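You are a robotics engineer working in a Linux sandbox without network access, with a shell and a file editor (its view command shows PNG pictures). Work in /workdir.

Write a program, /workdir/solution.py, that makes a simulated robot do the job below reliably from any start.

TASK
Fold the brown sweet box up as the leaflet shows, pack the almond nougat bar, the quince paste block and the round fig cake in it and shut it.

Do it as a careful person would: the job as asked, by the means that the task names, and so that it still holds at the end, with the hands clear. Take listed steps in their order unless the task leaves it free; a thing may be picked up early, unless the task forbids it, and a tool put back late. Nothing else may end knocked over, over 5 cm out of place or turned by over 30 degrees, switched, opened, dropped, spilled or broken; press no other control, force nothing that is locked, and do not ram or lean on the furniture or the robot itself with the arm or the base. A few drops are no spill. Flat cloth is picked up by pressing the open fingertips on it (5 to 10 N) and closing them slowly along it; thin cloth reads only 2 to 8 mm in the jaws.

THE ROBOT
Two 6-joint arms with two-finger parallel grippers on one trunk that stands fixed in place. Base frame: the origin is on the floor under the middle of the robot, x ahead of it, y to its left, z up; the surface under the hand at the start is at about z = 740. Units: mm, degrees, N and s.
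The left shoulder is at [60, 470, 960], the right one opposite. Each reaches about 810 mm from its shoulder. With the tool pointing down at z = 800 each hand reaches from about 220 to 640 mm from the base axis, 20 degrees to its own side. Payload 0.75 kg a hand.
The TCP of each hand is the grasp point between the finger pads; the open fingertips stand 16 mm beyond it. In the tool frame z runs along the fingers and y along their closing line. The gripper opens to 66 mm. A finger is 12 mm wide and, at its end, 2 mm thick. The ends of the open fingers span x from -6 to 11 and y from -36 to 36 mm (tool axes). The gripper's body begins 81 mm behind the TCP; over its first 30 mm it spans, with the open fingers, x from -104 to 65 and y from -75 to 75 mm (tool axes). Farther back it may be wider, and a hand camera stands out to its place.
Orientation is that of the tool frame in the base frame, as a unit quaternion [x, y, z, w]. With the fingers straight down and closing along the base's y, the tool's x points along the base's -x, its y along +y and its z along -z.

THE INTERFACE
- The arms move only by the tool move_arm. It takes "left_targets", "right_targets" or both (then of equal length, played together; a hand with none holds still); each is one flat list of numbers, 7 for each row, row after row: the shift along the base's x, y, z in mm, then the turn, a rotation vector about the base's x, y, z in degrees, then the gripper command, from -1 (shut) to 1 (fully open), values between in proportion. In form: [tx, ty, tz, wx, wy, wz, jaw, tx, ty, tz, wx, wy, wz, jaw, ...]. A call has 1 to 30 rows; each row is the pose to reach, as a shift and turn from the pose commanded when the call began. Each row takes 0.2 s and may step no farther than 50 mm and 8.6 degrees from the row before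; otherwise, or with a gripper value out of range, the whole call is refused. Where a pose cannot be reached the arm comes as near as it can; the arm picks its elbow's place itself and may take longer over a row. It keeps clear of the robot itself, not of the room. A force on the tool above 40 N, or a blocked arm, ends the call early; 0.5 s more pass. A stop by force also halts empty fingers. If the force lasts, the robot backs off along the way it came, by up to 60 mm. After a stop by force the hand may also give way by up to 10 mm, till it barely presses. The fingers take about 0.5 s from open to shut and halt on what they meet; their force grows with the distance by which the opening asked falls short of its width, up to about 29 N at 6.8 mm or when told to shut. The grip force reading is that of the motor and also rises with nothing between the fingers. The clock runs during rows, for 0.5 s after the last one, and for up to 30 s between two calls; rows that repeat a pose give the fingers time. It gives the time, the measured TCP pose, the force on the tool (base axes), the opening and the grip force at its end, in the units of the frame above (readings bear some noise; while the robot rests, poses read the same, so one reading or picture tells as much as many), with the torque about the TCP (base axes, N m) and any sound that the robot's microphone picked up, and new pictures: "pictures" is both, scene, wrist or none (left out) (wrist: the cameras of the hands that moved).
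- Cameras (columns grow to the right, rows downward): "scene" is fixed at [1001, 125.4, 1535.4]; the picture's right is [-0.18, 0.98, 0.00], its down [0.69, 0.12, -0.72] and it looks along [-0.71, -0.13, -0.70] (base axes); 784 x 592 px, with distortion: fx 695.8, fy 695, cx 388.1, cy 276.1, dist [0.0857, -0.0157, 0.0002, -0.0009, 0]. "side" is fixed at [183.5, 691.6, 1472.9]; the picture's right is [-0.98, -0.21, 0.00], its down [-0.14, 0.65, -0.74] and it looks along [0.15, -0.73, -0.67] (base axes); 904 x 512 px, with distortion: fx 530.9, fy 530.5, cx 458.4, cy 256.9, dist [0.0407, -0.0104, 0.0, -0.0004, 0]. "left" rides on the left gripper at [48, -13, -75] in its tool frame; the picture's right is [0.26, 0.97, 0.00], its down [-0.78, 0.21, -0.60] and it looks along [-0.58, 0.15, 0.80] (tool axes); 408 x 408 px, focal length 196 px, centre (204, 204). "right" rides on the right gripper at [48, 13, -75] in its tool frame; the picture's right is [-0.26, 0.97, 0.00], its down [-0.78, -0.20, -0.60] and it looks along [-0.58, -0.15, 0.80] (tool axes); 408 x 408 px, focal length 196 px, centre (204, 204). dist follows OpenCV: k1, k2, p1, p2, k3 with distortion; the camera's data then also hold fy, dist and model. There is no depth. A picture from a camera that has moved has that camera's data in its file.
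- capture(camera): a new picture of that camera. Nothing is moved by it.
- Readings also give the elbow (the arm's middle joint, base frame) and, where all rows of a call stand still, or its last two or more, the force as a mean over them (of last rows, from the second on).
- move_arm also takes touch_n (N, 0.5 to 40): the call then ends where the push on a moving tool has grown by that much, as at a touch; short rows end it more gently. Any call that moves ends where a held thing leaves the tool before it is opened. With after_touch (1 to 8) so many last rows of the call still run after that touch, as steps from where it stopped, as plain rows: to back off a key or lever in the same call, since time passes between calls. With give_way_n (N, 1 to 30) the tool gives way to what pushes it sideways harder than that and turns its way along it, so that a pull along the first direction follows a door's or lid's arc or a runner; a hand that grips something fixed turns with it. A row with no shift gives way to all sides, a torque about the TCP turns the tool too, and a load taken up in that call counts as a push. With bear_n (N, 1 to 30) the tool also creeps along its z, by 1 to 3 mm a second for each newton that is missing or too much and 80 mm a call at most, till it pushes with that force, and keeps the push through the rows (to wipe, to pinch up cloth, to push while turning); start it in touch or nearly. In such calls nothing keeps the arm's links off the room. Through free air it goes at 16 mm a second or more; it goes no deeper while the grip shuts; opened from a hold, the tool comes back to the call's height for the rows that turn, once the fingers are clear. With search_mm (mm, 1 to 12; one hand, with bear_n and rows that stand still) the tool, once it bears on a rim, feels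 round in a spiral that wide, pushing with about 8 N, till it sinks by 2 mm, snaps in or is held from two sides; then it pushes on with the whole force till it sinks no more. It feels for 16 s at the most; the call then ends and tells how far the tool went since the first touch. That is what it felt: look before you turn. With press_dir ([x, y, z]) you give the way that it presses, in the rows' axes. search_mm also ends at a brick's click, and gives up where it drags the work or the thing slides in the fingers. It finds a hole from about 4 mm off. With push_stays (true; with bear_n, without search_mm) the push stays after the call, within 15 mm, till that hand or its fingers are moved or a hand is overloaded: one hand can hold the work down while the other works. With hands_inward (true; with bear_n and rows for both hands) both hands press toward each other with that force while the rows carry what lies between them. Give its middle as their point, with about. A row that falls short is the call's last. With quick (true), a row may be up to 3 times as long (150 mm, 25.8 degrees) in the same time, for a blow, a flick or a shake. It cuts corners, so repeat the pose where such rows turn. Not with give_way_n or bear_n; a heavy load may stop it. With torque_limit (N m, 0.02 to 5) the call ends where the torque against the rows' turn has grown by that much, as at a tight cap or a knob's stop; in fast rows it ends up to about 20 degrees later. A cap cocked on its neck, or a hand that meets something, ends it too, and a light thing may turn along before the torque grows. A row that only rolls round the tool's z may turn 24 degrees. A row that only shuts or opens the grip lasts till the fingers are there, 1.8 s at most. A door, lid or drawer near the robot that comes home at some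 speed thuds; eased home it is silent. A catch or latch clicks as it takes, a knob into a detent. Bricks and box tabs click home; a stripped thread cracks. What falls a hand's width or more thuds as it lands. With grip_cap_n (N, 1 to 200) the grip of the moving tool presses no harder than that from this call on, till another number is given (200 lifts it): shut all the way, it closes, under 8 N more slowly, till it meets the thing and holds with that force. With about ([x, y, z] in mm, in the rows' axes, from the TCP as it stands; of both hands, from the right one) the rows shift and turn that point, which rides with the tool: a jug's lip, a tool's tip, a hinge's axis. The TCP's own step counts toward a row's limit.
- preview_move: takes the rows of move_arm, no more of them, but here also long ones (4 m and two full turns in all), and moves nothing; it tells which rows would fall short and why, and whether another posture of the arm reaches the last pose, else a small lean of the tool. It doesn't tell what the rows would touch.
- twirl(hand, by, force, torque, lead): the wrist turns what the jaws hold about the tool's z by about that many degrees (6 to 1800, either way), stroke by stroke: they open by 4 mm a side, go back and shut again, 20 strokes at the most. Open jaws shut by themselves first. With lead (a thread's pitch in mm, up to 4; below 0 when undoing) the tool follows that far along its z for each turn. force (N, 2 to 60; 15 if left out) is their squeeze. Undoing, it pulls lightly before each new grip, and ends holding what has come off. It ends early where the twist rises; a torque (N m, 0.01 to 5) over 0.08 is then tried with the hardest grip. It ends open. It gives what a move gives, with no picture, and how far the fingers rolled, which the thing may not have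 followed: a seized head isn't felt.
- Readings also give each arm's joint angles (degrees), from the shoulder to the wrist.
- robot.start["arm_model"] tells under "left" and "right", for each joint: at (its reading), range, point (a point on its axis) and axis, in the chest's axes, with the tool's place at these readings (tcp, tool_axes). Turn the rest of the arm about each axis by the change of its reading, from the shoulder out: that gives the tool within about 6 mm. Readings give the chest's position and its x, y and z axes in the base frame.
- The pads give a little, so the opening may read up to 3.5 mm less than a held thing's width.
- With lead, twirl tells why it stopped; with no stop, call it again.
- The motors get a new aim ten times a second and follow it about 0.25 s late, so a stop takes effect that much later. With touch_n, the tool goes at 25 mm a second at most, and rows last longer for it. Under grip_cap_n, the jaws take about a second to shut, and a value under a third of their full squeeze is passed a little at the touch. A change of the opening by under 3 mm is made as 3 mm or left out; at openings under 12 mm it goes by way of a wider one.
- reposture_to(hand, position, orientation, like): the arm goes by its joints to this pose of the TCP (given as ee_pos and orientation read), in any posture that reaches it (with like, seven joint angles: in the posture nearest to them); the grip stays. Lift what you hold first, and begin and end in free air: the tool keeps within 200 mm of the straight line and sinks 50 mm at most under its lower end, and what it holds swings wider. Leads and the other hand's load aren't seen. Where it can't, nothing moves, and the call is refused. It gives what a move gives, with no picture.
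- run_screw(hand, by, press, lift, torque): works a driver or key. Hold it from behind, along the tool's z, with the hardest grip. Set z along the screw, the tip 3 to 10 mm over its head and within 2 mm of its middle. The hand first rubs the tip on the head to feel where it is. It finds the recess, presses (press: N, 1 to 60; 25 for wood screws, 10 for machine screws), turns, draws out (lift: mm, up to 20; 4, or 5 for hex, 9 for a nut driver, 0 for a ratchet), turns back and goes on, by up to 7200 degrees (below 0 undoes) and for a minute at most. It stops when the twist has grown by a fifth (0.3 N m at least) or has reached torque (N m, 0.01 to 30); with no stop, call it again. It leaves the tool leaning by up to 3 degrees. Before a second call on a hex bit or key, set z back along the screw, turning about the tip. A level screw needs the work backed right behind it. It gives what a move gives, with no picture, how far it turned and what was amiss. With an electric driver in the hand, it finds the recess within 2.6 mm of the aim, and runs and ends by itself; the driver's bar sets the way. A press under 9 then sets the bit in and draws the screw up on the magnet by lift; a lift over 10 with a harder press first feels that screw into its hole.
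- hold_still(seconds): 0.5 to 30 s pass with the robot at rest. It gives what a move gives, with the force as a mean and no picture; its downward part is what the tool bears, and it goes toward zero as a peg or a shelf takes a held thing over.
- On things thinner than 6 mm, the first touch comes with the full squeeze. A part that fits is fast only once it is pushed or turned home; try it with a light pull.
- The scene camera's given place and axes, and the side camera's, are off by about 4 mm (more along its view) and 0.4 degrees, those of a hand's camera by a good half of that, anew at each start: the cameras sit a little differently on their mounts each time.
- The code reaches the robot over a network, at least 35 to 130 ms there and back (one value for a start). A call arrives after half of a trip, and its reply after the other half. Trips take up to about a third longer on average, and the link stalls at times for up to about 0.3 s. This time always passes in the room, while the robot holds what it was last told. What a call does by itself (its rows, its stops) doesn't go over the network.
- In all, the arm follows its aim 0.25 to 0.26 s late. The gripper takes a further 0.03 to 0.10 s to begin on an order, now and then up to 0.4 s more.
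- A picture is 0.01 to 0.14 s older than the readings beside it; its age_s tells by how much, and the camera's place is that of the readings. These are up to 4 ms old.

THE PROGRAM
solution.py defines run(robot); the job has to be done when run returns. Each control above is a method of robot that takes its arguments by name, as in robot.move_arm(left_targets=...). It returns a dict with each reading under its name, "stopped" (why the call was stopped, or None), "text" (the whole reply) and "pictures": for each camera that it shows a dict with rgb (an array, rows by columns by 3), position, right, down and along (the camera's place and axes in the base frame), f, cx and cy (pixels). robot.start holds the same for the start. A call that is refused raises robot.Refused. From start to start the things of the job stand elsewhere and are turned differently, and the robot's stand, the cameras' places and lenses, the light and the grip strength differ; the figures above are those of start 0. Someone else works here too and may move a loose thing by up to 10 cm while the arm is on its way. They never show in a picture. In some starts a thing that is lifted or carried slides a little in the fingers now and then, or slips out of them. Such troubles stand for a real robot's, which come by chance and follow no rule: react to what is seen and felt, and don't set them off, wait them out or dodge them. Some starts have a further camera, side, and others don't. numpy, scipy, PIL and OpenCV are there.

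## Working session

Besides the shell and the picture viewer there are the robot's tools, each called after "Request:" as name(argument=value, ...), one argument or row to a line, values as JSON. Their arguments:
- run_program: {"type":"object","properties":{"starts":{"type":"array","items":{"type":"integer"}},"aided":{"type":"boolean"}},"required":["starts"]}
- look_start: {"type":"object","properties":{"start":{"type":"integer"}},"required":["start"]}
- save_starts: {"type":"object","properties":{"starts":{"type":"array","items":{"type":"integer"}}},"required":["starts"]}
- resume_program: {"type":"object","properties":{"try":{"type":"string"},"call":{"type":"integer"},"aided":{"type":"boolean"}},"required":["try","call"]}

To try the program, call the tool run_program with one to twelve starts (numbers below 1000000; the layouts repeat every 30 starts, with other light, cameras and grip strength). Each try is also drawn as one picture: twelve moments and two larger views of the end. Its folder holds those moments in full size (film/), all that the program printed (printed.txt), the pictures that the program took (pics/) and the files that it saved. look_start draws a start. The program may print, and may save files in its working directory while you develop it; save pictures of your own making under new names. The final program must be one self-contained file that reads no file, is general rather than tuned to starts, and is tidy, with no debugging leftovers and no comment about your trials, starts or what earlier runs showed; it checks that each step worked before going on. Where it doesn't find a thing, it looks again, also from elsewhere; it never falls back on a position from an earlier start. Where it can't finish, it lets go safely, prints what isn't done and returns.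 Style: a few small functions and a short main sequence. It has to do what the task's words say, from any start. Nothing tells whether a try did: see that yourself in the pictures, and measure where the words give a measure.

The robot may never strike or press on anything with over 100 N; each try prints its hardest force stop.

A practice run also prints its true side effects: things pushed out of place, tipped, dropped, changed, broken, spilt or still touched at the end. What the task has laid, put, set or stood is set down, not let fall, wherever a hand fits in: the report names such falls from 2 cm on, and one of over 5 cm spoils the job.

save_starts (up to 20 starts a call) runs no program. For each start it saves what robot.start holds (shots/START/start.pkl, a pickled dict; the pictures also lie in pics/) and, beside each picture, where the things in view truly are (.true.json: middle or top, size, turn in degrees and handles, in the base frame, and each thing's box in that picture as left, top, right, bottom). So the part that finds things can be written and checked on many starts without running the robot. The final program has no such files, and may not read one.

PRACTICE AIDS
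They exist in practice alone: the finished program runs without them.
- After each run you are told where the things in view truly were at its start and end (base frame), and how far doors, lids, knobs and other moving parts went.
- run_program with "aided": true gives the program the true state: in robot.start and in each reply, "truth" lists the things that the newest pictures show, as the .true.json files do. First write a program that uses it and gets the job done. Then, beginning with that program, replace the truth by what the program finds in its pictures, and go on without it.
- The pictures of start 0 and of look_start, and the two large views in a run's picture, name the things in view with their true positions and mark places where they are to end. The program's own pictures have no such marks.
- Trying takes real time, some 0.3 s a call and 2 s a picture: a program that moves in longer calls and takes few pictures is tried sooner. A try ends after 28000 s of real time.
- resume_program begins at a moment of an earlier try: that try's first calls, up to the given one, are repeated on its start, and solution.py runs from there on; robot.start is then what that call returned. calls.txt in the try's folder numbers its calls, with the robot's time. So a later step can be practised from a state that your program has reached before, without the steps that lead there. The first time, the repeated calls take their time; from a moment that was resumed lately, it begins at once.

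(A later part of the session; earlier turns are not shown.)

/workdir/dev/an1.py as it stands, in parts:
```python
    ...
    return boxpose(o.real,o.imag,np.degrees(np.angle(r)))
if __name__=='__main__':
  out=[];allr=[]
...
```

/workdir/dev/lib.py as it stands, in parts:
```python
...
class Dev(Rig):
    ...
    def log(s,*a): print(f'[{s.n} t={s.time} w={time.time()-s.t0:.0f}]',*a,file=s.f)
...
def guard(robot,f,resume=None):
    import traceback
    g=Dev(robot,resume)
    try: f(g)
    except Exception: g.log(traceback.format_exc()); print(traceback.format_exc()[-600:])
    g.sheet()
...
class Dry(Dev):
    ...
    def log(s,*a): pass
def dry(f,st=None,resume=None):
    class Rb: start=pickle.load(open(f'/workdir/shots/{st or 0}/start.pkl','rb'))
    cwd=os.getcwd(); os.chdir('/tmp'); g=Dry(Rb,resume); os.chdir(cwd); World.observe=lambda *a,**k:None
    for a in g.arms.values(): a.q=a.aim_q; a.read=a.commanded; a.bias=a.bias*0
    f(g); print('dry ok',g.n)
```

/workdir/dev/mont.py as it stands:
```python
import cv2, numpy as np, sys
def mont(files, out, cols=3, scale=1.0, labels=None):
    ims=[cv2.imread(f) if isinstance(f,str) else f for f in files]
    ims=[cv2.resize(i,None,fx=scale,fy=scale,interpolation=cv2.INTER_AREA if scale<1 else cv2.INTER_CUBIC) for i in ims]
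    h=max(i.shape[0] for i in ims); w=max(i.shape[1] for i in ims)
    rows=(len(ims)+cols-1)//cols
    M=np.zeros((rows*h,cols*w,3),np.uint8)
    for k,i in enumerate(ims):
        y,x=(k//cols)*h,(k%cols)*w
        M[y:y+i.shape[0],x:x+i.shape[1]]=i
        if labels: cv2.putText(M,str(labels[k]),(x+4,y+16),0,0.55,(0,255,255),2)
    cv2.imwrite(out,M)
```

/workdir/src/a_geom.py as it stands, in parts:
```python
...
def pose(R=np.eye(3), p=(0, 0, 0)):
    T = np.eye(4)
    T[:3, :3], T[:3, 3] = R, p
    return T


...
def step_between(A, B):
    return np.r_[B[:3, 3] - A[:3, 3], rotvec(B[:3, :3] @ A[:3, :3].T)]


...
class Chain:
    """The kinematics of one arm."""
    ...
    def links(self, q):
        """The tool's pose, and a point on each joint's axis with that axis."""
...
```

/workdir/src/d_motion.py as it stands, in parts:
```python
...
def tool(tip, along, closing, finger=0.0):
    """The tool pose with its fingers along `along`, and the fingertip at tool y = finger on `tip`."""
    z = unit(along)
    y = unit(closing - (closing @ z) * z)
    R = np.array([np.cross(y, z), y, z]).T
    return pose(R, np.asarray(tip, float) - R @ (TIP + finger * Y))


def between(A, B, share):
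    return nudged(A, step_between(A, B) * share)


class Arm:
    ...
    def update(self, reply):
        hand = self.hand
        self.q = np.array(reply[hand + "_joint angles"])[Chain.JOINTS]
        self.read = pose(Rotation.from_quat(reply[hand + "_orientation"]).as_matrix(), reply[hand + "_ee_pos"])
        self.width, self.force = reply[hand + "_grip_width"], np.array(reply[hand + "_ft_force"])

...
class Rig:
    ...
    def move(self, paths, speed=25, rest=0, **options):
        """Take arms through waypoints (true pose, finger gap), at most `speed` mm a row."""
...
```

Request:
run_program(
  starts=[19],
  aided=true,
)

```text
start 19: the program ran to its end; ended at 55 s after 40 calls; force stops 0; side effects: sweet box is still touched; picture: runs/009_start19/film.png
truly, at the start (base frame, mm): brown sweet box middle [404.0, -196.0, 741.0], turned -3.0 degrees; almond nougat bar middle [308.0, -535.0, 750.0], turned -124.0 degrees; brown sweet box inside top [404.0, -194.0, 743.0], turned -3.0 degrees; quince paste block middle [447.0, -585.0, 751.0], turned -19.0 degrees; round fig cake middle [399.0, 275.0, 751.0], turned 48.0 degrees; brown sweet box left lid wing middle [307.0, 54.0, 741.0], turned to 0.0 degrees (shut 90.0, open 0.0); brown sweet box left back ear middle [292.0, -68.0, 741.0], turned to 0.0 degrees (shut 90.0, open 0.0); brown sweet box lid middle [415.0, 45.0, 741.0], turned to 0.0 degrees (shut 90.0, open 0.0); brown sweet box back wall middle [409.0, -72.0, 741.0], turned to -0.0 degrees (shut 90.0, open 0.0); brown sweet box left side middle [286.0, -190.0, 741.0], turned to 0.0 degrees (shut 90.0, open 0.0); brown sweet box lid flap middle [420.0, 159.0, 741.0], turned to 0.0 degrees (shut 90.0, open 0.0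); brown sweet box right lid wing middle [523.0, 44.0, 741.0], turned to 0.0 degrees (shut 90.0, open 0.0); brown sweet box right back ear middle [527.0, -79.0, 741.0], turned to 0.0 degrees (shut 90.0, open 0.0); brown sweet box inner wall middle [395.0, -378.0, 741.0], turned to -0.0 degrees (shut 90.0, open 0.0); brown sweet box wall top middle [396.0, -349.0, 741.0], turned to -0.0 degrees (shut 90.0, open 0.0); brown sweet box front wall middle [398.0, -319.0, 741.0], turned to -0.0 degrees (shut 90.0, open 0.0)
truly, at the end (base frame, mm): brown sweet box middle [398.0, -200.0, 741.0], turned -5.0 degrees; almond nougat bar middle [308.0, -535.0, 750.0], turned -124.0 degrees; brown sweet box inside top [398.0, -199.0, 743.0], turned -5.0 degrees; quince paste block middle [447.0, -585.0, 751.0], turned -19.0 degrees; round fig cake middle [399.0, 275.0, 751.0], turned 48.0 degrees; brown sweet box back wall middle [408.0, -77.0, 741.0], turned to 0.0 degrees (shut 90.0, open 0.0); brown sweet box left back ear middle [290.0, -69.0, 742.0], turned to 0.0 degrees (shut 90.0, open 0.0); brown sweet box right side middle [515.0, -210.0, 741.0], turned to -0.0 degrees (shut 90.0, open 0.0); brown sweet box left side middle [280.0, -191.0, 742.0], turned to 0.0 degrees (shut 90.0, open 0.0); brown sweet box right back ear middle [525.0, -88.0, 742.0], turned to 0.0 degrees (shut 90.0, open 0.0); brown sweet box lid middle [417.0, 40.0, 741.0], turned to -0.0 degrees (shut 90.0, open 0.0); brown sweet box right front ear middle [505.0, -332.0, 742.0], turned to 0.0 degrees (shut 90.0, open 0.0); brown sweet box left lid wing middle [310.0, 52.0, 742.0], turned to 0.0 degrees (shut 90.0, open 0.0); brown sweet box front wall middle [388.0, -323.0, 742.0], turned to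 -0.0 degrees (shut 90.0, open 0.0); brown sweet box wall top middle [385.0, -353.0, 741.0], turned to 0.0 degrees (shut 90.0, open 0.0); brown sweet box right lid wing middle [525.0, 35.0, 742.0], turned to 0.0 degrees (shut 90.0, open 0.0)
truly, parts that move: brown sweet box left lid wing turns from 90 (shut) to 0 (open) degrees: 0 at the start, 0 to 0 on the way, 0 at the end; brown sweet box left back ear turns from 90 (shut) to 0 (open) degrees: 0 at the start, 0 to 0 on the way, 0 at the end; brown sweet box lid turns from 90 (shut) to 0 (open) degrees: 0 at the start, 0 to 0 on the way, -0 at the end; brown sweet box back wall turns from 90 (shut) to 0 (open) degrees: -0 at the start, -0 to -0 on the way, 0 at the end; brown sweet box left side turns from 90 (shut) to 0 (open) degrees: 0 at the start, 0 to 0 on the way, 0 at the end; brown sweet box lid flap turns from 90 (shut) to 0 (open) degrees: 0 at the start, 0 to 0 on the way, 0 at the end; brown sweet box right lid wing turns from 90 (shut) to 0 (open) degrees: 0 at the start, 0 to 0 on the way, 0 at the end; brown sweet box right back ear turns from 90 (shut) to 0 (open) degrees: 0 at the start, 0 to 0 on the way, 0 at the end
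```

```bash
cd /workdir; d=$(ls -d runs/* | tail -1); cut -c1-170 $d/log.txt | tail -26; cp $d/sheet.png m1.png
```

```text
[17 t=28.5 w=45]   r 11 tip [-74.1 104.2  84.9] miss [-2.7 -7.7 -9.5 -1.2  0.5 -0.5] bias [0. 0. 0.] w 66.1 F [-0.2 -0.4 -1.4]  
[19 t=30.7 w=48]   r 5 tip [-75.1 -86.3 143.3] miss [ 0.8  0.1  0.8 -0.2  0.1 -0. ] bias [0. 0. 0.] w 66.1 F [ 2.   0.9 -0.6]  
[19 t=30.7 w=48] box [ 407.1 -197.   741.5    0.     0.    -2.5] err [ 3.5 -1.3  0.   0.   0.   0.1] [('left', array([ 0.1,  0.4, -0.6,  0.4, -0.4,  0.2]), array([ 1.4,  
[19 t=30.7 w=48] MARK cal call 19
[20 t=34.9 w=51]   l 15 tip [-31.2  81.2  58.6] miss [-0.9  6.2 -1.4  0.5  1.8 -0.6] bias [0. 0. 0.] w 0.0 F [-2.4  4.1  2.2]  
[20 t=34.9 w=51]   r 15 tip [132.9   0.1  57.6] miss [-4.5  1.4 -5.9  0.1  1.8 -0.1] bias [0. 0. 0.] w 28.9 F [-4.1 -1.4  0.3]  
[21 t=37.0 w=55]   l 8 tip [-27.   74.2   4.7] miss [ 2.9 -0.9 12.7 -0.9  1.2 -0.2] bias [0. 0. 0.] w 0.0 F [-0.4  2.5  9. ]  
[22 t=38.0 w=56]   r 2 tip [133.9  -0.6  13.9] miss [-3.5  0.6 -1.7  0.1  1.1  0. ] bias [0. 0. 0.] w 28.9 F [1.  0.6 0.9]  
[23 t=38.9 w=58]   r 1 tip [133.8  -1.1  11.3] miss [-3.6  0.2 -4.3  0.3  1.2  0.2] bias [ 3.5 -0.6  1.7] w 28.9 F [-3.4 -1.5  1.8]  
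[24 t=39.7 w=59]   r 1 tip [135.6  -1.3  13.2] miss [-1.9 -0.2 -2.4  0.   0.9  0.2] bias [ 7.1 -0.8  6. ] w 28.9 F [-4.3 -1.4  1.1]  
[25 t=41.3 w=62]   r 4 tip [138.6  -0.8   3.4] miss [1.1 0.2 5.9 0.1 0.6 0. ] bias [ 7.1 -0.8  6. ] w 28.5 F [-9.  -3.3  6.1]  
[25 t=41.3 w=62] MARK down call 25
[26 t=43.1 w=67]   r 6 tip [130.3  -4.4   3.4] miss [10.7 -3.8  3.9  0.7 -0.5 -0.9] bias [ 7.1 -0.8  6. ] w 31.5 F [9.3 2.9 4. ]  
[27 t=43.1 w=68] SNAP push [404.0, -200.0, 741.0] -3.0 0 {}
[28 t=44.4 w=71]   r 3 tip [125.3  -7.5   3.9] miss [ 5.8 -6.7 -7.3  0.2  0.5 -0.4] bias [ 7.1 -0.8  6. ] w 31.5 F [ 7.7  1.9 -2.5]  
[29 t=44.4 w=72] SNAP a10 [399.0, -200.0, 741.0] -4.0 0 {}
[30 t=45.8 w=75]   r 3 tip [119.1  -8.2  12.2] miss [  3.   -7.3 -10.   -0.2   1.1  -0.3] bias [ 7.1 -0.8  6. ] w 31.2 F [ 5.9  1.7 -2.4]  
[31 t=45.8 w=75] SNAP a25 [398.0, -200.0, 741.0] -5.0 0 {}
[32 t=47.5 w=78]   r 5 tip [107.   -8.8  28.5] miss [ 2.5 -7.8 -8.7 -0.2  1.2 -0.3] bias [ 7.1 -0.8  6. ] w 31.2 F [ 5.8  1.3 -1.6]  
[33 t=47.5 w=79] SNAP a50 [398.0, -200.0, 741.0] -5.0 0 {}
[34 t=49.6 w=83]   r 7 tip [80.3 -8.6 40.4] miss [ 4.1 -7.7 -7.2 -0.3  1.2 -0.4] bias [ 7.1 -0.8  6. ] w 31.2 F [ 4.8  1.8 -1.4]  
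[35 t=49.6 w=84] SNAP a90 [398.0, -200.0, 741.0] -5.0 0 {}
[36 t=51.8 w=88]   r 7 tip [52.2 -7.2 31.1] miss [ 4.3 -6.3 -6.1 -0.3  1.1 -0.7] bias [ 7.1 -0.8  6. ] w 31.2 F [ 5.5  1.6 -1.7]  
[37 t=51.8 w=88] SNAP a130 [398.0, -200.0, 741.0] -5.0 0 {}
[38 t=54.5 w=93]   r 10 tip [74.1 -4.5 84.6] miss [-1.5 -3.3 -8.9 -0.1  1.6  0.3] bias [ 7.1 -0.8  6. ] w 31.2 F [-0.5  0.8 -2.4]  
[40 t=54.5 w=96] SNAP rel [398.0, -200.0, 741.0] -5.0 0 {}
```

View /workdir/m1.png

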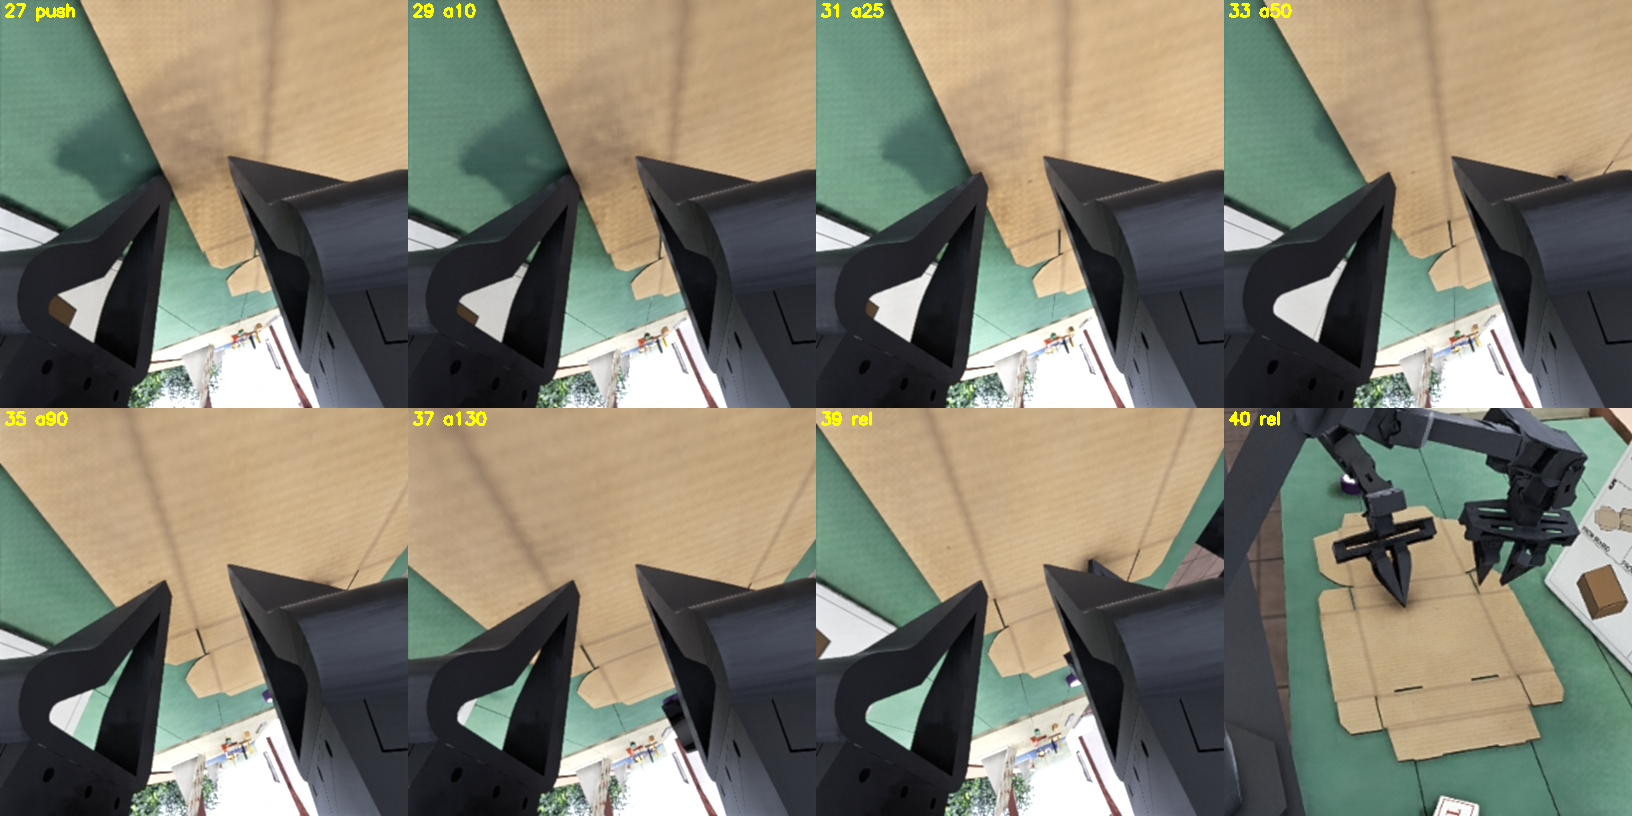

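```bash
cd /workdir/dev; cat > an5.py <<'E'
from lib import *
np.set_printoptions(precision=2)
for st in(6,21):
  s=pickle.load(open(f'../shots/{st}/start.pkl','rb')); log=pickle.load(open(f'../runs/004_start{st}/log.pkl','rb'))
  for h in HANDS:
    ch=Chain(s,h); prev=None; D=[]
    for hh,T,q,jaw,r in log:
        if hh!=h: continue
        qm=np.array(r[h+'_joint angles'])[Chain.JOINTS]
        if prev is not None:
            q=ch.ik(T,q); qb=ch.ik(between(prev,T,.85),q); F,P,A=ch.links(q)
            arm=lambda c,i:np.cross(c-P[i],[0,0,-1e-2])@A[i]
            D.append((qm-q,q-qb,[arm(P[2],1),arm(P[4],1),arm(F[:3,3],1),arm(P[4],2),arm(F[:3,3],2),arm(F[:3,3],3),arm(F[:3,3],4)],step_between(T,pose(Rotation.from_quat(r[h+'_orientation']).as_matrix(),r[h+'_ee_pos']))))
        prev=T
    e,d,gv,m=map(np.array,zip(*D))
    for j in range(6):
        cols=[np.tanh(d[:,j]/.3),np.ones(len(e))]+{1:[gv[:,1]],2:[gv[:,3]],3:[gv[:,5]],4:[gv[:,6],e[:,1]+e[:,2]]}.get(j,[])
        A=np.array(cols).T; th=np.linalg.lstsq(A,e[:,j],rcond=None)[0]; print(st,h[0],j,th,'rms',e[:,j].std().round(2),'->',(e[:,j]-A@th).std().round(2))
    if st==6 and h=='left': print(np.c_[d,e].round(1))
E
python3 an5.py
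```

```text
6 l 0 [-0.29 -0.4 ] rms 0.34 -> 0.21
6 l 1 [-0.72 -3.65  0.9 ] rms 0.79 -> 0.44
6 l 2 [-0.47  3.02 -1.25] rms 1.07 -> 0.98
6 l 3 [-1.23 -0.28 -1.09] rms 2.36 -> 2.07
6 l 4 [ 0.05  1.74 -1.   -1.44] rms 1.24 -> 0.82
6 l 5 [-0.67 -0.24] rms 2.34 -> 2.25
[[ -1.4  -4.5   7.5   6.1  -6.1   9.5   0.1   0.3   0.8   0.8  -0.2  -0.5]
 [  2.2   8.4 -17.6  -4.3   9.7  -4.4  -0.7   1.2  -1.9   1.5   1.9   0.8]
 [  0.8  -1.8   5.6  -0.9  -4.6  -1.2  -0.8   0.7   0.1   1.8   1.2  -1.2]
 [ -1.9  -1.    0.9   6.9   0.3  -6.7  -0.2   1.2  -0.8  -0.1   2.1   0.6]
 [  0.6   1.7  -0.8  -2.8  -1.    9.2  -0.7  -0.9   1.5   2.    0.6  -2.1]
 [ -0.2  -2.2   0.3  -2.4   3.3   1.5  -0.2   0.4   0.1   1.4   0.3  -1.3]
 [  0.5   2.2   0.3  17.1  -4.6 -21.9  -0.8  -0.9  -0.    1.2   2.   -1.4]
 [ -1.8   0.1  -0.8   3.    6.6   7.6   0.2  -0.4   1.8   0.2  -0.6  -0.5]
 [  1.8   1.8   0.2  -3.3  -7.7   4.6  -0.2  -0.9   0.8  -0.   -0.6   0.2]
 [  0.2   0.9  -0.7  -3.2   0.7  -9.2  -0.5  -0.6   0.6   3.6   1.7  -3.5]
 [ -0.7  -1.2   0.8  -1.8   3.9  -4.6  -0.3   1.3  -1.7   1.4   3.2  -0.6]
 [ -1.2  -0.1   0.2   2.6  -0.6  -4.4  -0.4   1.2  -1.7   0.1   3.5  -0.2]
 [  0.3   2.   -4.2  -0.8   1.3   5.4  -0.7   0.2  -0.1   1.2   2.1  -1.2]
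 [  1.2  -1.9   5.3  30.8  -5.1 -28.4  -1.    0.4  -0.7  -7.8   2.3   7.7]
 [ -1.4   5.2  -7.6  -4.4   7.8  -1.6   0.    0.3  -0.6  -0.7   2.7   1.6]
 [ -2.6  -2.9  -2.9  -6.1  10.4  18.6  -0.3  -0.6   0.5   0.9   0.8  -0.9]]
6 r 0 [-0.11 -0.27] rms 0.24 -> 0.22
6 r 1 [-0.73 -0.29  0.07] rms 0.76 -> 0.39
6 r 2 [-0.52 -1.65  1.  ] rms 0.92 -> 0.61
6 r 3 [-0.7   1.88  1.69] rms 1.96 -> 1.72
6 r 4 [-0.18  1.35 -0.12 -1.51] rms 1.12 -> 0.74
6 r 5 [-0.69 -1.2 ] rms 2.0 -> 1.9
21 l 0 [-0.31 -0.49] rms 0.37 -> 0.23
21 l 1 [-0.75 -3.12  0.8 ] rms 0.76 -> 0.4
21 l 2 [-0.36  2.59 -1.08] rms 0.88 -> 0.81
21 l 3 [-1.06  0.11 -0.46] rms 2.39 -> 2.17
21 l 4 [ 0.02  1.74 -0.74 -1.28] rms 1.05 -> 0.73
21 l 5 [-0.68 -0.37] rms 2.4 -> 2.3
21 r 0 [-0.18 -0.32] rms 0.27 -> 0.21
21 r 1 [-0.68 -0.38  0.11] rms 0.72 -> 0.42
21 r 2 [-0.45 -1.89  0.99] rms 0.86 -> 0.59
21 r 3 [-0.79  1.84  1.95] rms 2.03 -> 1.73
21 r 4 [-0.1   1.4   0.13 -1.39] rms 1.04 -> 0.74
21 r 5 [-0.66 -1.17] rms 2.24 -> 2.15
```

```bash
cd /workdir; cat > solution.py <<'E'
import sys; sys.path.insert(0,'/workdir/dev')
from lib import *
def main(g):
    L,R=g.L,g.R; w=g.world; B=w.box
    T=B@tool([100,20,60],[-.1,.3,-1],-X)
    def rep(t): g.log('>',t,'cmd',R.commanded[:3,3]-T[:3,3],'read',R.read[:3,3]-T[:3,3],'rot',step_between(R.commanded,R.read)[3:],'dq',R.q-R.aim_q,'F',R.force)
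    g.go(R,T,30,speed=40); rep('arr')
    for i in range(2): R.update(g.robot.hold_still(seconds=1.5)); g.n+=1; rep('hold')
    g.go(R,T); rep('same')
    for ax,n in((Z,'z'),(X,'x'),(Y,'y')):
        for k in [3,6,9,12,15,12,9,6,3,0,-3]:
            g.go(R,pose(p=ax*k)@T); rep(n)
    for k in range(3):
        g.move({R:[(pose(p=Z*s*a)@T,30) for a in(9,6,3) for s in(1,-1)]+[(T,30)]}); rep('dither')
        g.go(R,pose(p=[X,Y,Z][k]*40)@T); g.go(R,T,speed=5); rep('back')
def run(robot): guard(robot,main,'/workdir/runs/009_start19/cal.pkl')
if __name__=='__main__': dry(main,19)
E
```

```text
(no output)
```

Request:
resume_program(
  try="009_start19",
  call=19,
)

```text
start 19: the program ran to its end; ended at 82 s after 46 calls; force stops 0; side effects: none; picture: runs/010_start19/film.png
truly, at the start (base frame, mm): brown sweet box middle [404.0, -196.0, 741.0], turned -3.0 degrees; almond nougat bar middle [308.0, -535.0, 750.0], turned -124.0 degrees; brown sweet box inside top [404.0, -194.0, 743.0], turned -3.0 degrees; quince paste block middle [447.0, -585.0, 751.0], turned -19.0 degrees; round fig cake middle [399.0, 275.0, 751.0], turned 48.0 degrees; brown sweet box left lid wing middle [307.0, 54.0, 741.0], turned to 0.0 degrees (shut 90.0, open 0.0); brown sweet box left back ear middle [292.0, -68.0, 741.0], turned to 0.0 degrees (shut 90.0, open 0.0); brown sweet box lid middle [415.0, 45.0, 741.0], turned to 0.0 degrees (shut 90.0, open 0.0); brown sweet box back wall middle [409.0, -72.0, 741.0], turned to -0.0 degrees (shut 90.0, open 0.0); brown sweet box left side middle [286.0, -190.0, 741.0], turned to 0.0 degrees (shut 90.0, open 0.0); brown sweet box lid flap middle [420.0, 159.0, 741.0], turned to 0.0 degrees (shut 90.0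, open 0.0); brown sweet box right lid wing middle [523.0, 44.0, 741.0], turned to 0.0 degrees (shut 90.0, open 0.0); brown sweet box right back ear middle [527.0, -79.0, 741.0], turned to 0.0 degrees (shut 90.0, open 0.0); brown sweet box inner wall middle [395.0, -378.0, 741.0], turned to -0.0 degrees (shut 90.0, open 0.0); brown sweet box wall top middle [396.0, -349.0, 741.0], turned to -0.0 degrees (shut 90.0, open 0.0); brown sweet box front wall middle [398.0, -319.0, 741.0], turned to -0.0 degrees (shut 90.0, open 0.0)
truly, at the end (base frame, mm): brown sweet box middle [404.0, -196.0, 741.0], turned -3.0 degrees; almond nougat bar middle [308.0, -535.0, 750.0], turned -124.0 degrees; brown sweet box inside top [404.0, -194.0, 743.0], turned -3.0 degrees; quince paste block middle [447.0, -585.0, 751.0], turned -19.0 degrees; round fig cake middle [399.0, 275.0, 751.0], turned 48.0 degrees; brown sweet box right side middle [522.0, -201.0, 741.0], turned to 0.0 degrees (shut 90.0, open 0.0); brown sweet box right back ear middle [527.0, -79.0, 741.0], turned to 0.0 degrees (shut 90.0, open 0.0); brown sweet box right front ear middle [516.0, -324.0, 741.0], turned to -0.0 degrees (shut 90.0, open 0.0); brown sweet box back wall middle [409.0, -72.0, 741.0], turned to -0.0 degrees (shut 90.0, open 0.0); brown sweet box front wall middle [398.0, -319.0, 741.0], turned to -0.0 degrees (shut 90.0, open 0.0); brown sweet box wall top middle [396.0, -349.0, 741.0], turned to -0.0 degrees (shut 90.0, open 0.0); brown sweet box lid flap middle [420.0, 159.0, 741.0], turned to 0.0 degrees (shut 90.0, open 0.0); brown sweet box left side middle [286.0, -190.0, 741.0], turned to 0.0 degrees (shut 90.0, open 0.0); brown sweet box inner wall middle [395.0, -378.0, 741.0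], turned to -0.0 degrees (shut 90.0, open 0.0); brown sweet box right lid wing middle [523.0, 44.0, 741.0], turned to 0.0 degrees (shut 90.0, open 0.0); sweet box leaflet middle [720.0, -313.0, 873.0], turned -84.0 degrees
truly, parts that move: brown sweet box left lid wing turns from 90 (shut) to 0 (open) degrees: 0 at the start, 0 to 0 on the way, 0 at the end; brown sweet box left back ear turns from 90 (shut) to 0 (open) degrees: 0 at the start, 0 to 0 on the way, 0 at the end; brown sweet box lid turns from 90 (shut) to 0 (open) degrees: 0 at the start, 0 to 0 on the way, 0 at the end; brown sweet box back wall turns from 90 (shut) to 0 (open) degrees: -0 at the start, -0 to -0 on the way, -0 at the end; brown sweet box left side turns from 90 (shut) to 0 (open) degrees: 0 at the start, 0 to 0 on the way, 0 at the end; brown sweet box lid flap turns from 90 (shut) to 0 (open) degrees: 0 at the start, 0 to 0 on the way, 0 at the end; brown sweet box right lid wing turns from 90 (shut) to 0 (open) degrees: 0 at the start, 0 to 0 on the way, 0 at the end; brown sweet box right back ear turns from 90 (shut) to 0 (open) degrees: 0 at the start, 0 to 0 on the way, 0 at the end
```

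```bash
cd /workdir; d=$(ls -d runs/* | tail -1); grep '>' $d/log.txt | cut -d'>' -f2
```

```text
 arr cmd [-4.3 -3.5  2.3] read [-10.7  -6.5  -0.6] rot [ 0.1  1.5 -0.3] dq [-0.3 -0.3  1.3  0.8  0.3 -0.2] F [-4.3 -1.6  1.1]
 hold cmd [-4.3 -3.5  2.3] read [-10.4  -5.4  -0.8] rot [0.3 1.6 0. ] dq [-0.3  0.   0.9  1.   0.6 -0.5] F [-4.2 -1.9  0.9]
 hold cmd [-4.3 -3.5  2.3] read [-10.4  -5.4  -0.8] rot [0.3 1.6 0. ] dq [-0.3  0.   0.9  1.   0.6 -0.5] F [-3.7 -1.4  0.6]
 same cmd [-4.3 -3.5  2.3] read [-10.4  -5.4  -0.8] rot [0.3 1.6 0. ] dq [-0.3  0.   0.9  1.   0.6 -0.5] F [-4.7 -1.5  0.3]
 z cmd [-4.3 -3.5  5.3] read [-11.3  -5.8  -0.7] rot [0.4 1.9 0.1] dq [-0.3  0.3  0.9  1.   0.5 -0.7] F [-3.9 -1.4  0.5]
 z cmd [-4.3 -3.5  8.3] read [-10.9  -5.4   0.5] rot [0.3 1.9 0.2] dq [-0.3  0.6  0.9  1.1  0.6 -0.8] F [-3.6 -2.2  0.4]
 z cmd [-4.3 -3.6 11.3] read [-11.2  -5.4   1.7] rot [0.3 2.1 0.4] dq [-0.3  0.8  0.7  1.2  0.6 -1. ] F [-2.6 -1.8  0. ]
 z cmd [-4.3 -3.6 14.3] read [-11.4  -5.3   2.7] rot [0.2 2.2 0.5] dq [-0.3  1.1  0.6  1.2  0.5 -1. ] F [-0.4  0.3 -1.3]
 z cmd [-4.3 -3.6 17.3] read [-12.3  -5.6   3.1] rot [0.1 2.6 0.4] dq [-0.3  1.4  0.6  1.2  0.7 -1. ] F [-1.3  0.1 -1.5]
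 z cmd [-4.3 -3.6 14.3] read [-11.8  -5.4   3.1] rot [0.  2.6 0.4] dq [-0.3  1.1  0.5  1.1  0.9 -0.8] F [-0.4 -0.2 -1.1]
 z cmd [-4.3 -3.6 11.3] read [-10.7  -5.2   3. ] rot [0.2 2.2 0.3] dq [-0.3  0.8  0.4  1.1  0.9 -0.7] F [-0.3  0.6 -0.4]
 z cmd [-4.3 -3.5  8.3] read [-9.7 -4.9  3. ] rot [0.2 1.9 0.1] dq [-0.3  0.6  0.3  1.   1.  -0.5] F [-1.4 -0.1 -0.2]
 z cmd [-4.3 -3.5  5.3] read [-8.2 -4.4  3. ] rot [0.4 1.5 0. ] dq [-0.3  0.3  0.1  0.9  0.9 -0.4] F [-2.1 -1.3  0.4]
 z cmd [-4.3 -3.5  2.3] read [-6.8 -3.7  2.3] rot [ 0.6  1.1 -0. ] dq [-0.3  0.1  0.   1.   0.8 -0.3] F [-0.2  0.6  0.9]
 z cmd [-4.3 -3.4 -0.7] read [-6.5 -3.5  0.2] rot [ 0.6  1.2 -0.2] dq [-0.3  0.  -0.1  0.9  0.8 -0.3] F [0.6 0.6 1.5]
 x cmd [-1.3 -3.5  2.3] read [-7.8 -3.8 -1.2] rot [ 0.5  1.6 -0.1] dq [-0.1 -0.   0.9  1.2  0.5 -0.5] F [-4.6 -2.   0. ]
 x cmd [ 1.7 -3.6  2.2] read [-5.2 -2.4 -1.5] rot [0.5 1.6 0.2] dq [ 0.   0.2  0.8  1.1  0.6 -0.4] F [-5.2 -1.7  1. ]
 x cmd [ 4.6 -3.6  2.2] read [-1.9 -1.8 -1.7] rot [0.6 1.7 0.3] dq [ 0.   0.3  0.5  1.2  0.7 -0.5] F [-4.6 -2.2  0.9]
 x cmd [ 7.6 -3.7  2.2] read [ 1.9 -2.7 -1.1] rot [0.5 1.6 0.2] dq [-0.   0.4  0.4  1.1  0.8 -0.5] F [-5.2 -1.  -0.2]
 x cmd [10.6 -3.7  2.2] read [ 4.4 -2.8 -2.7] rot [0.6 1.7 0.3] dq [-0.1  0.4  0.6  1.2  0.5 -0.6] F [-4.9 -1.8  1.5]
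 x cmd [ 7.6 -3.7  2.2] read [ 4.6 -2.8 -2.7] rot [0.5 1.6 0.2] dq [-0.2  1.  -0.5  1.1  1.  -0.5] F [0.1 1.1 0. ]
 x cmd [ 4.6 -3.6  2.2] read [ 1.6 -4.5 -7.3] rot [0.3 1.9 0.1] dq [-0.4  1.4 -0.5  1.   1.  -0.5] F [ 4.   1.8 -0.1]
 x cmd [ 1.7 -3.6  2.2] read [ -2.7  -6.8 -13. ] rot [-0.   2.5 -0.1] dq [-0.5  2.  -0.3  0.9  0.9 -0.4] F [ 6.1  3.1 -1.9]
 x cmd [-1.3 -3.5  2.3] read [ -5.4  -8.1 -12.5] rot [-0.   2.5 -0.4] dq [-0.6  1.8 -0.1  1.   0.7 -0.4] F [ 5.1  2.5 -0.7]
 x cmd [-4.3 -3.5  2.3] read [ -7.5  -8.5 -11.9] rot [-0.1  2.4 -0.5] dq [-0.7  1.7 -0.2  1.   0.7 -0.4] F [ 5.6  1.6 -0.8]
 x cmd [-7.2 -3.4  2.3] read [-11.1  -9.  -11.5] rot [-0.1  2.4 -0.6] dq [-0.7  1.5  0.1  1.   0.7 -0.4] F [ 5.7  2.3 -1.7]
 y cmd [-4.2 -0.5  2.3] read [-9.1 -6.8 -7.9] rot [ 0.2  2.2 -0.3] dq [-0.8  0.9  0.8  1.1  0.6 -0.8] F [-1.8 -1.5 -0.8]
 y cmd [-4.3  2.4  2.2] read [-8.3 -3.8 -5.8] rot [0.3 2.  0. ] dq [-0.9  0.6  0.8  1.2  0.5 -1.1] F [-3.1 -1.5 -0.2]
 y cmd [-4.3  5.4  2.2] read [-8.2 -0.8 -4.1] rot [0.5 1.8 0.1] dq [-0.9  0.3  1.   1.2  0.5 -1.2] F [-3.9 -1.4 -0.1]
 y cmd [-4.3  8.3  2.2] read [-7.9  0.9 -2.9] rot [ 0.6  1.6 -0.1] dq [-1.   0.1  1.3  1.3  0.3 -1.4] F [-4.5 -1.8 -0.1]
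 y cmd [-4.2 11.3  2.2] read [-7.   4.7 -0.9] rot [ 0.7  1.5 -0.1] dq [-0.9  0.   1.   1.3  0.6 -1.3] F [-4.7 -2.5  0.6]
 y cmd [-4.3  8.3  2.2] read [-6.9  4.7 -0.9] rot [ 0.7  1.5 -0.1] dq [-0.7  0.3  0.4  1.3  0.7 -0.9] F [-1.9 -0.9  1.1]
 y cmd [-4.3  5.4  2.2] read [-6.6  4.7 -1.3] rot [ 0.6  1.4 -0.1] dq [-0.4  0.5 -0.1  1.2  0.6 -0.6] F [1.4 1.4 0.3]
 y cmd [-4.3  2.4  2.2] read [-8.   4.2 -2.7] rot [0.5 1.6 0. ] dq [-0.1  0.8 -0.3  1.2  0.7 -0.4] F [ 2.2  1.5 -0.5]
 y cmd [-4.3 -0.5  2.3] read [-8.7  0.4 -5.3] rot [0.4 1.9 0.1] dq [-0.1  1.1 -0.3  1.1  0.9 -0.4] F [ 2.9  2.8 -0.1]
 y cmd [-4.3 -3.4  2.3] read [-8.4 -2.4 -6.4] rot [0.3 1.9 0.1] dq [-0.1  1.3 -0.5  1.1  0.9 -0.3] F [ 3.1  1.4 -0.5]
 y cmd [-4.3 -6.4  2.3] read [ -9.7  -6.9 -10. ] rot [ 0.1  2.3 -0. ] dq [-0.2  1.6 -0.2  1.   0.8 -0.4] F [ 3.9  2.  -0.2]
 dither cmd [-4.3 -3.5  2.3] read [-9.7 -6.7 -9.4] rot [ 0.1  2.1 -0. ] dq [-0.5  1.2  0.3  1.1  0.6 -0.7] F [ 1.   0.8 -2.4]
 back cmd [-4.3 -3.4  2.3] read [ -6.4  -9.9 -12. ] rot [-0.1  2.4 -0.6] dq [-0.9  1.8 -0.3  1.   0.9 -0.4] F [ 4.4  2.1 -1.8]
 dither cmd [-4.3 -3.5  2.3] read [ -9.1  -9.5 -11.8] rot [ 0.   2.4 -0.4] dq [-0.7  1.4  0.5  1.1  0.5 -0.6] F [ 1.   0.  -1.7]
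 back cmd [-4.3 -3.4  2.3] read [-10.1  -3.9 -11.5] rot [-0.3  2.2  0.1] dq [ 0.   1.6 -0.2  0.6  0.6 -0.1] F [ 5.   2.2 -1.3]
 dither cmd [-4.3 -3.5  2.3] read [-9.8 -3.7 -9.1] rot [-0.   1.8  0. ] dq [ 0.   1.2  0.3  0.7  0.2 -0.2] F [1.7 0.9 0.1]
 back cmd [-4.3 -3.5  2.3] read [-6.4 -2.4  2.9] rot [0.4 0.7 0.2] dq [-0.1  0.  -0.1  0.6  0.6 -0.1] F [0.5 0.9 1.7]
```

```bash
cd /workdir; wc -l src/* dev/*; ls runs
```

```text
     109 src/a_geom.py
      82 src/b_model.py
     221 src/c_vision.py
     123 src/d_motion.py
       0 dev/__pycache__
  110805 dev/an1.pkl
      20 dev/an1.py
      29 dev/an2.py
       9 dev/an3.py
      21 dev/an4.py
      19 dev/an5.py
      66 dev/fit0.py
      35 dev/kin.py
     130 dev/lib.py
      46 dev/model.py
      12 dev/mont.py
      24 dev/util.py
  111751 total
003_start0
004_start21
004_start6
005_start6
006_start6
007_start6
008_start6
009_start19
010_start19wc: dev/__pycache__: Is a directory
```

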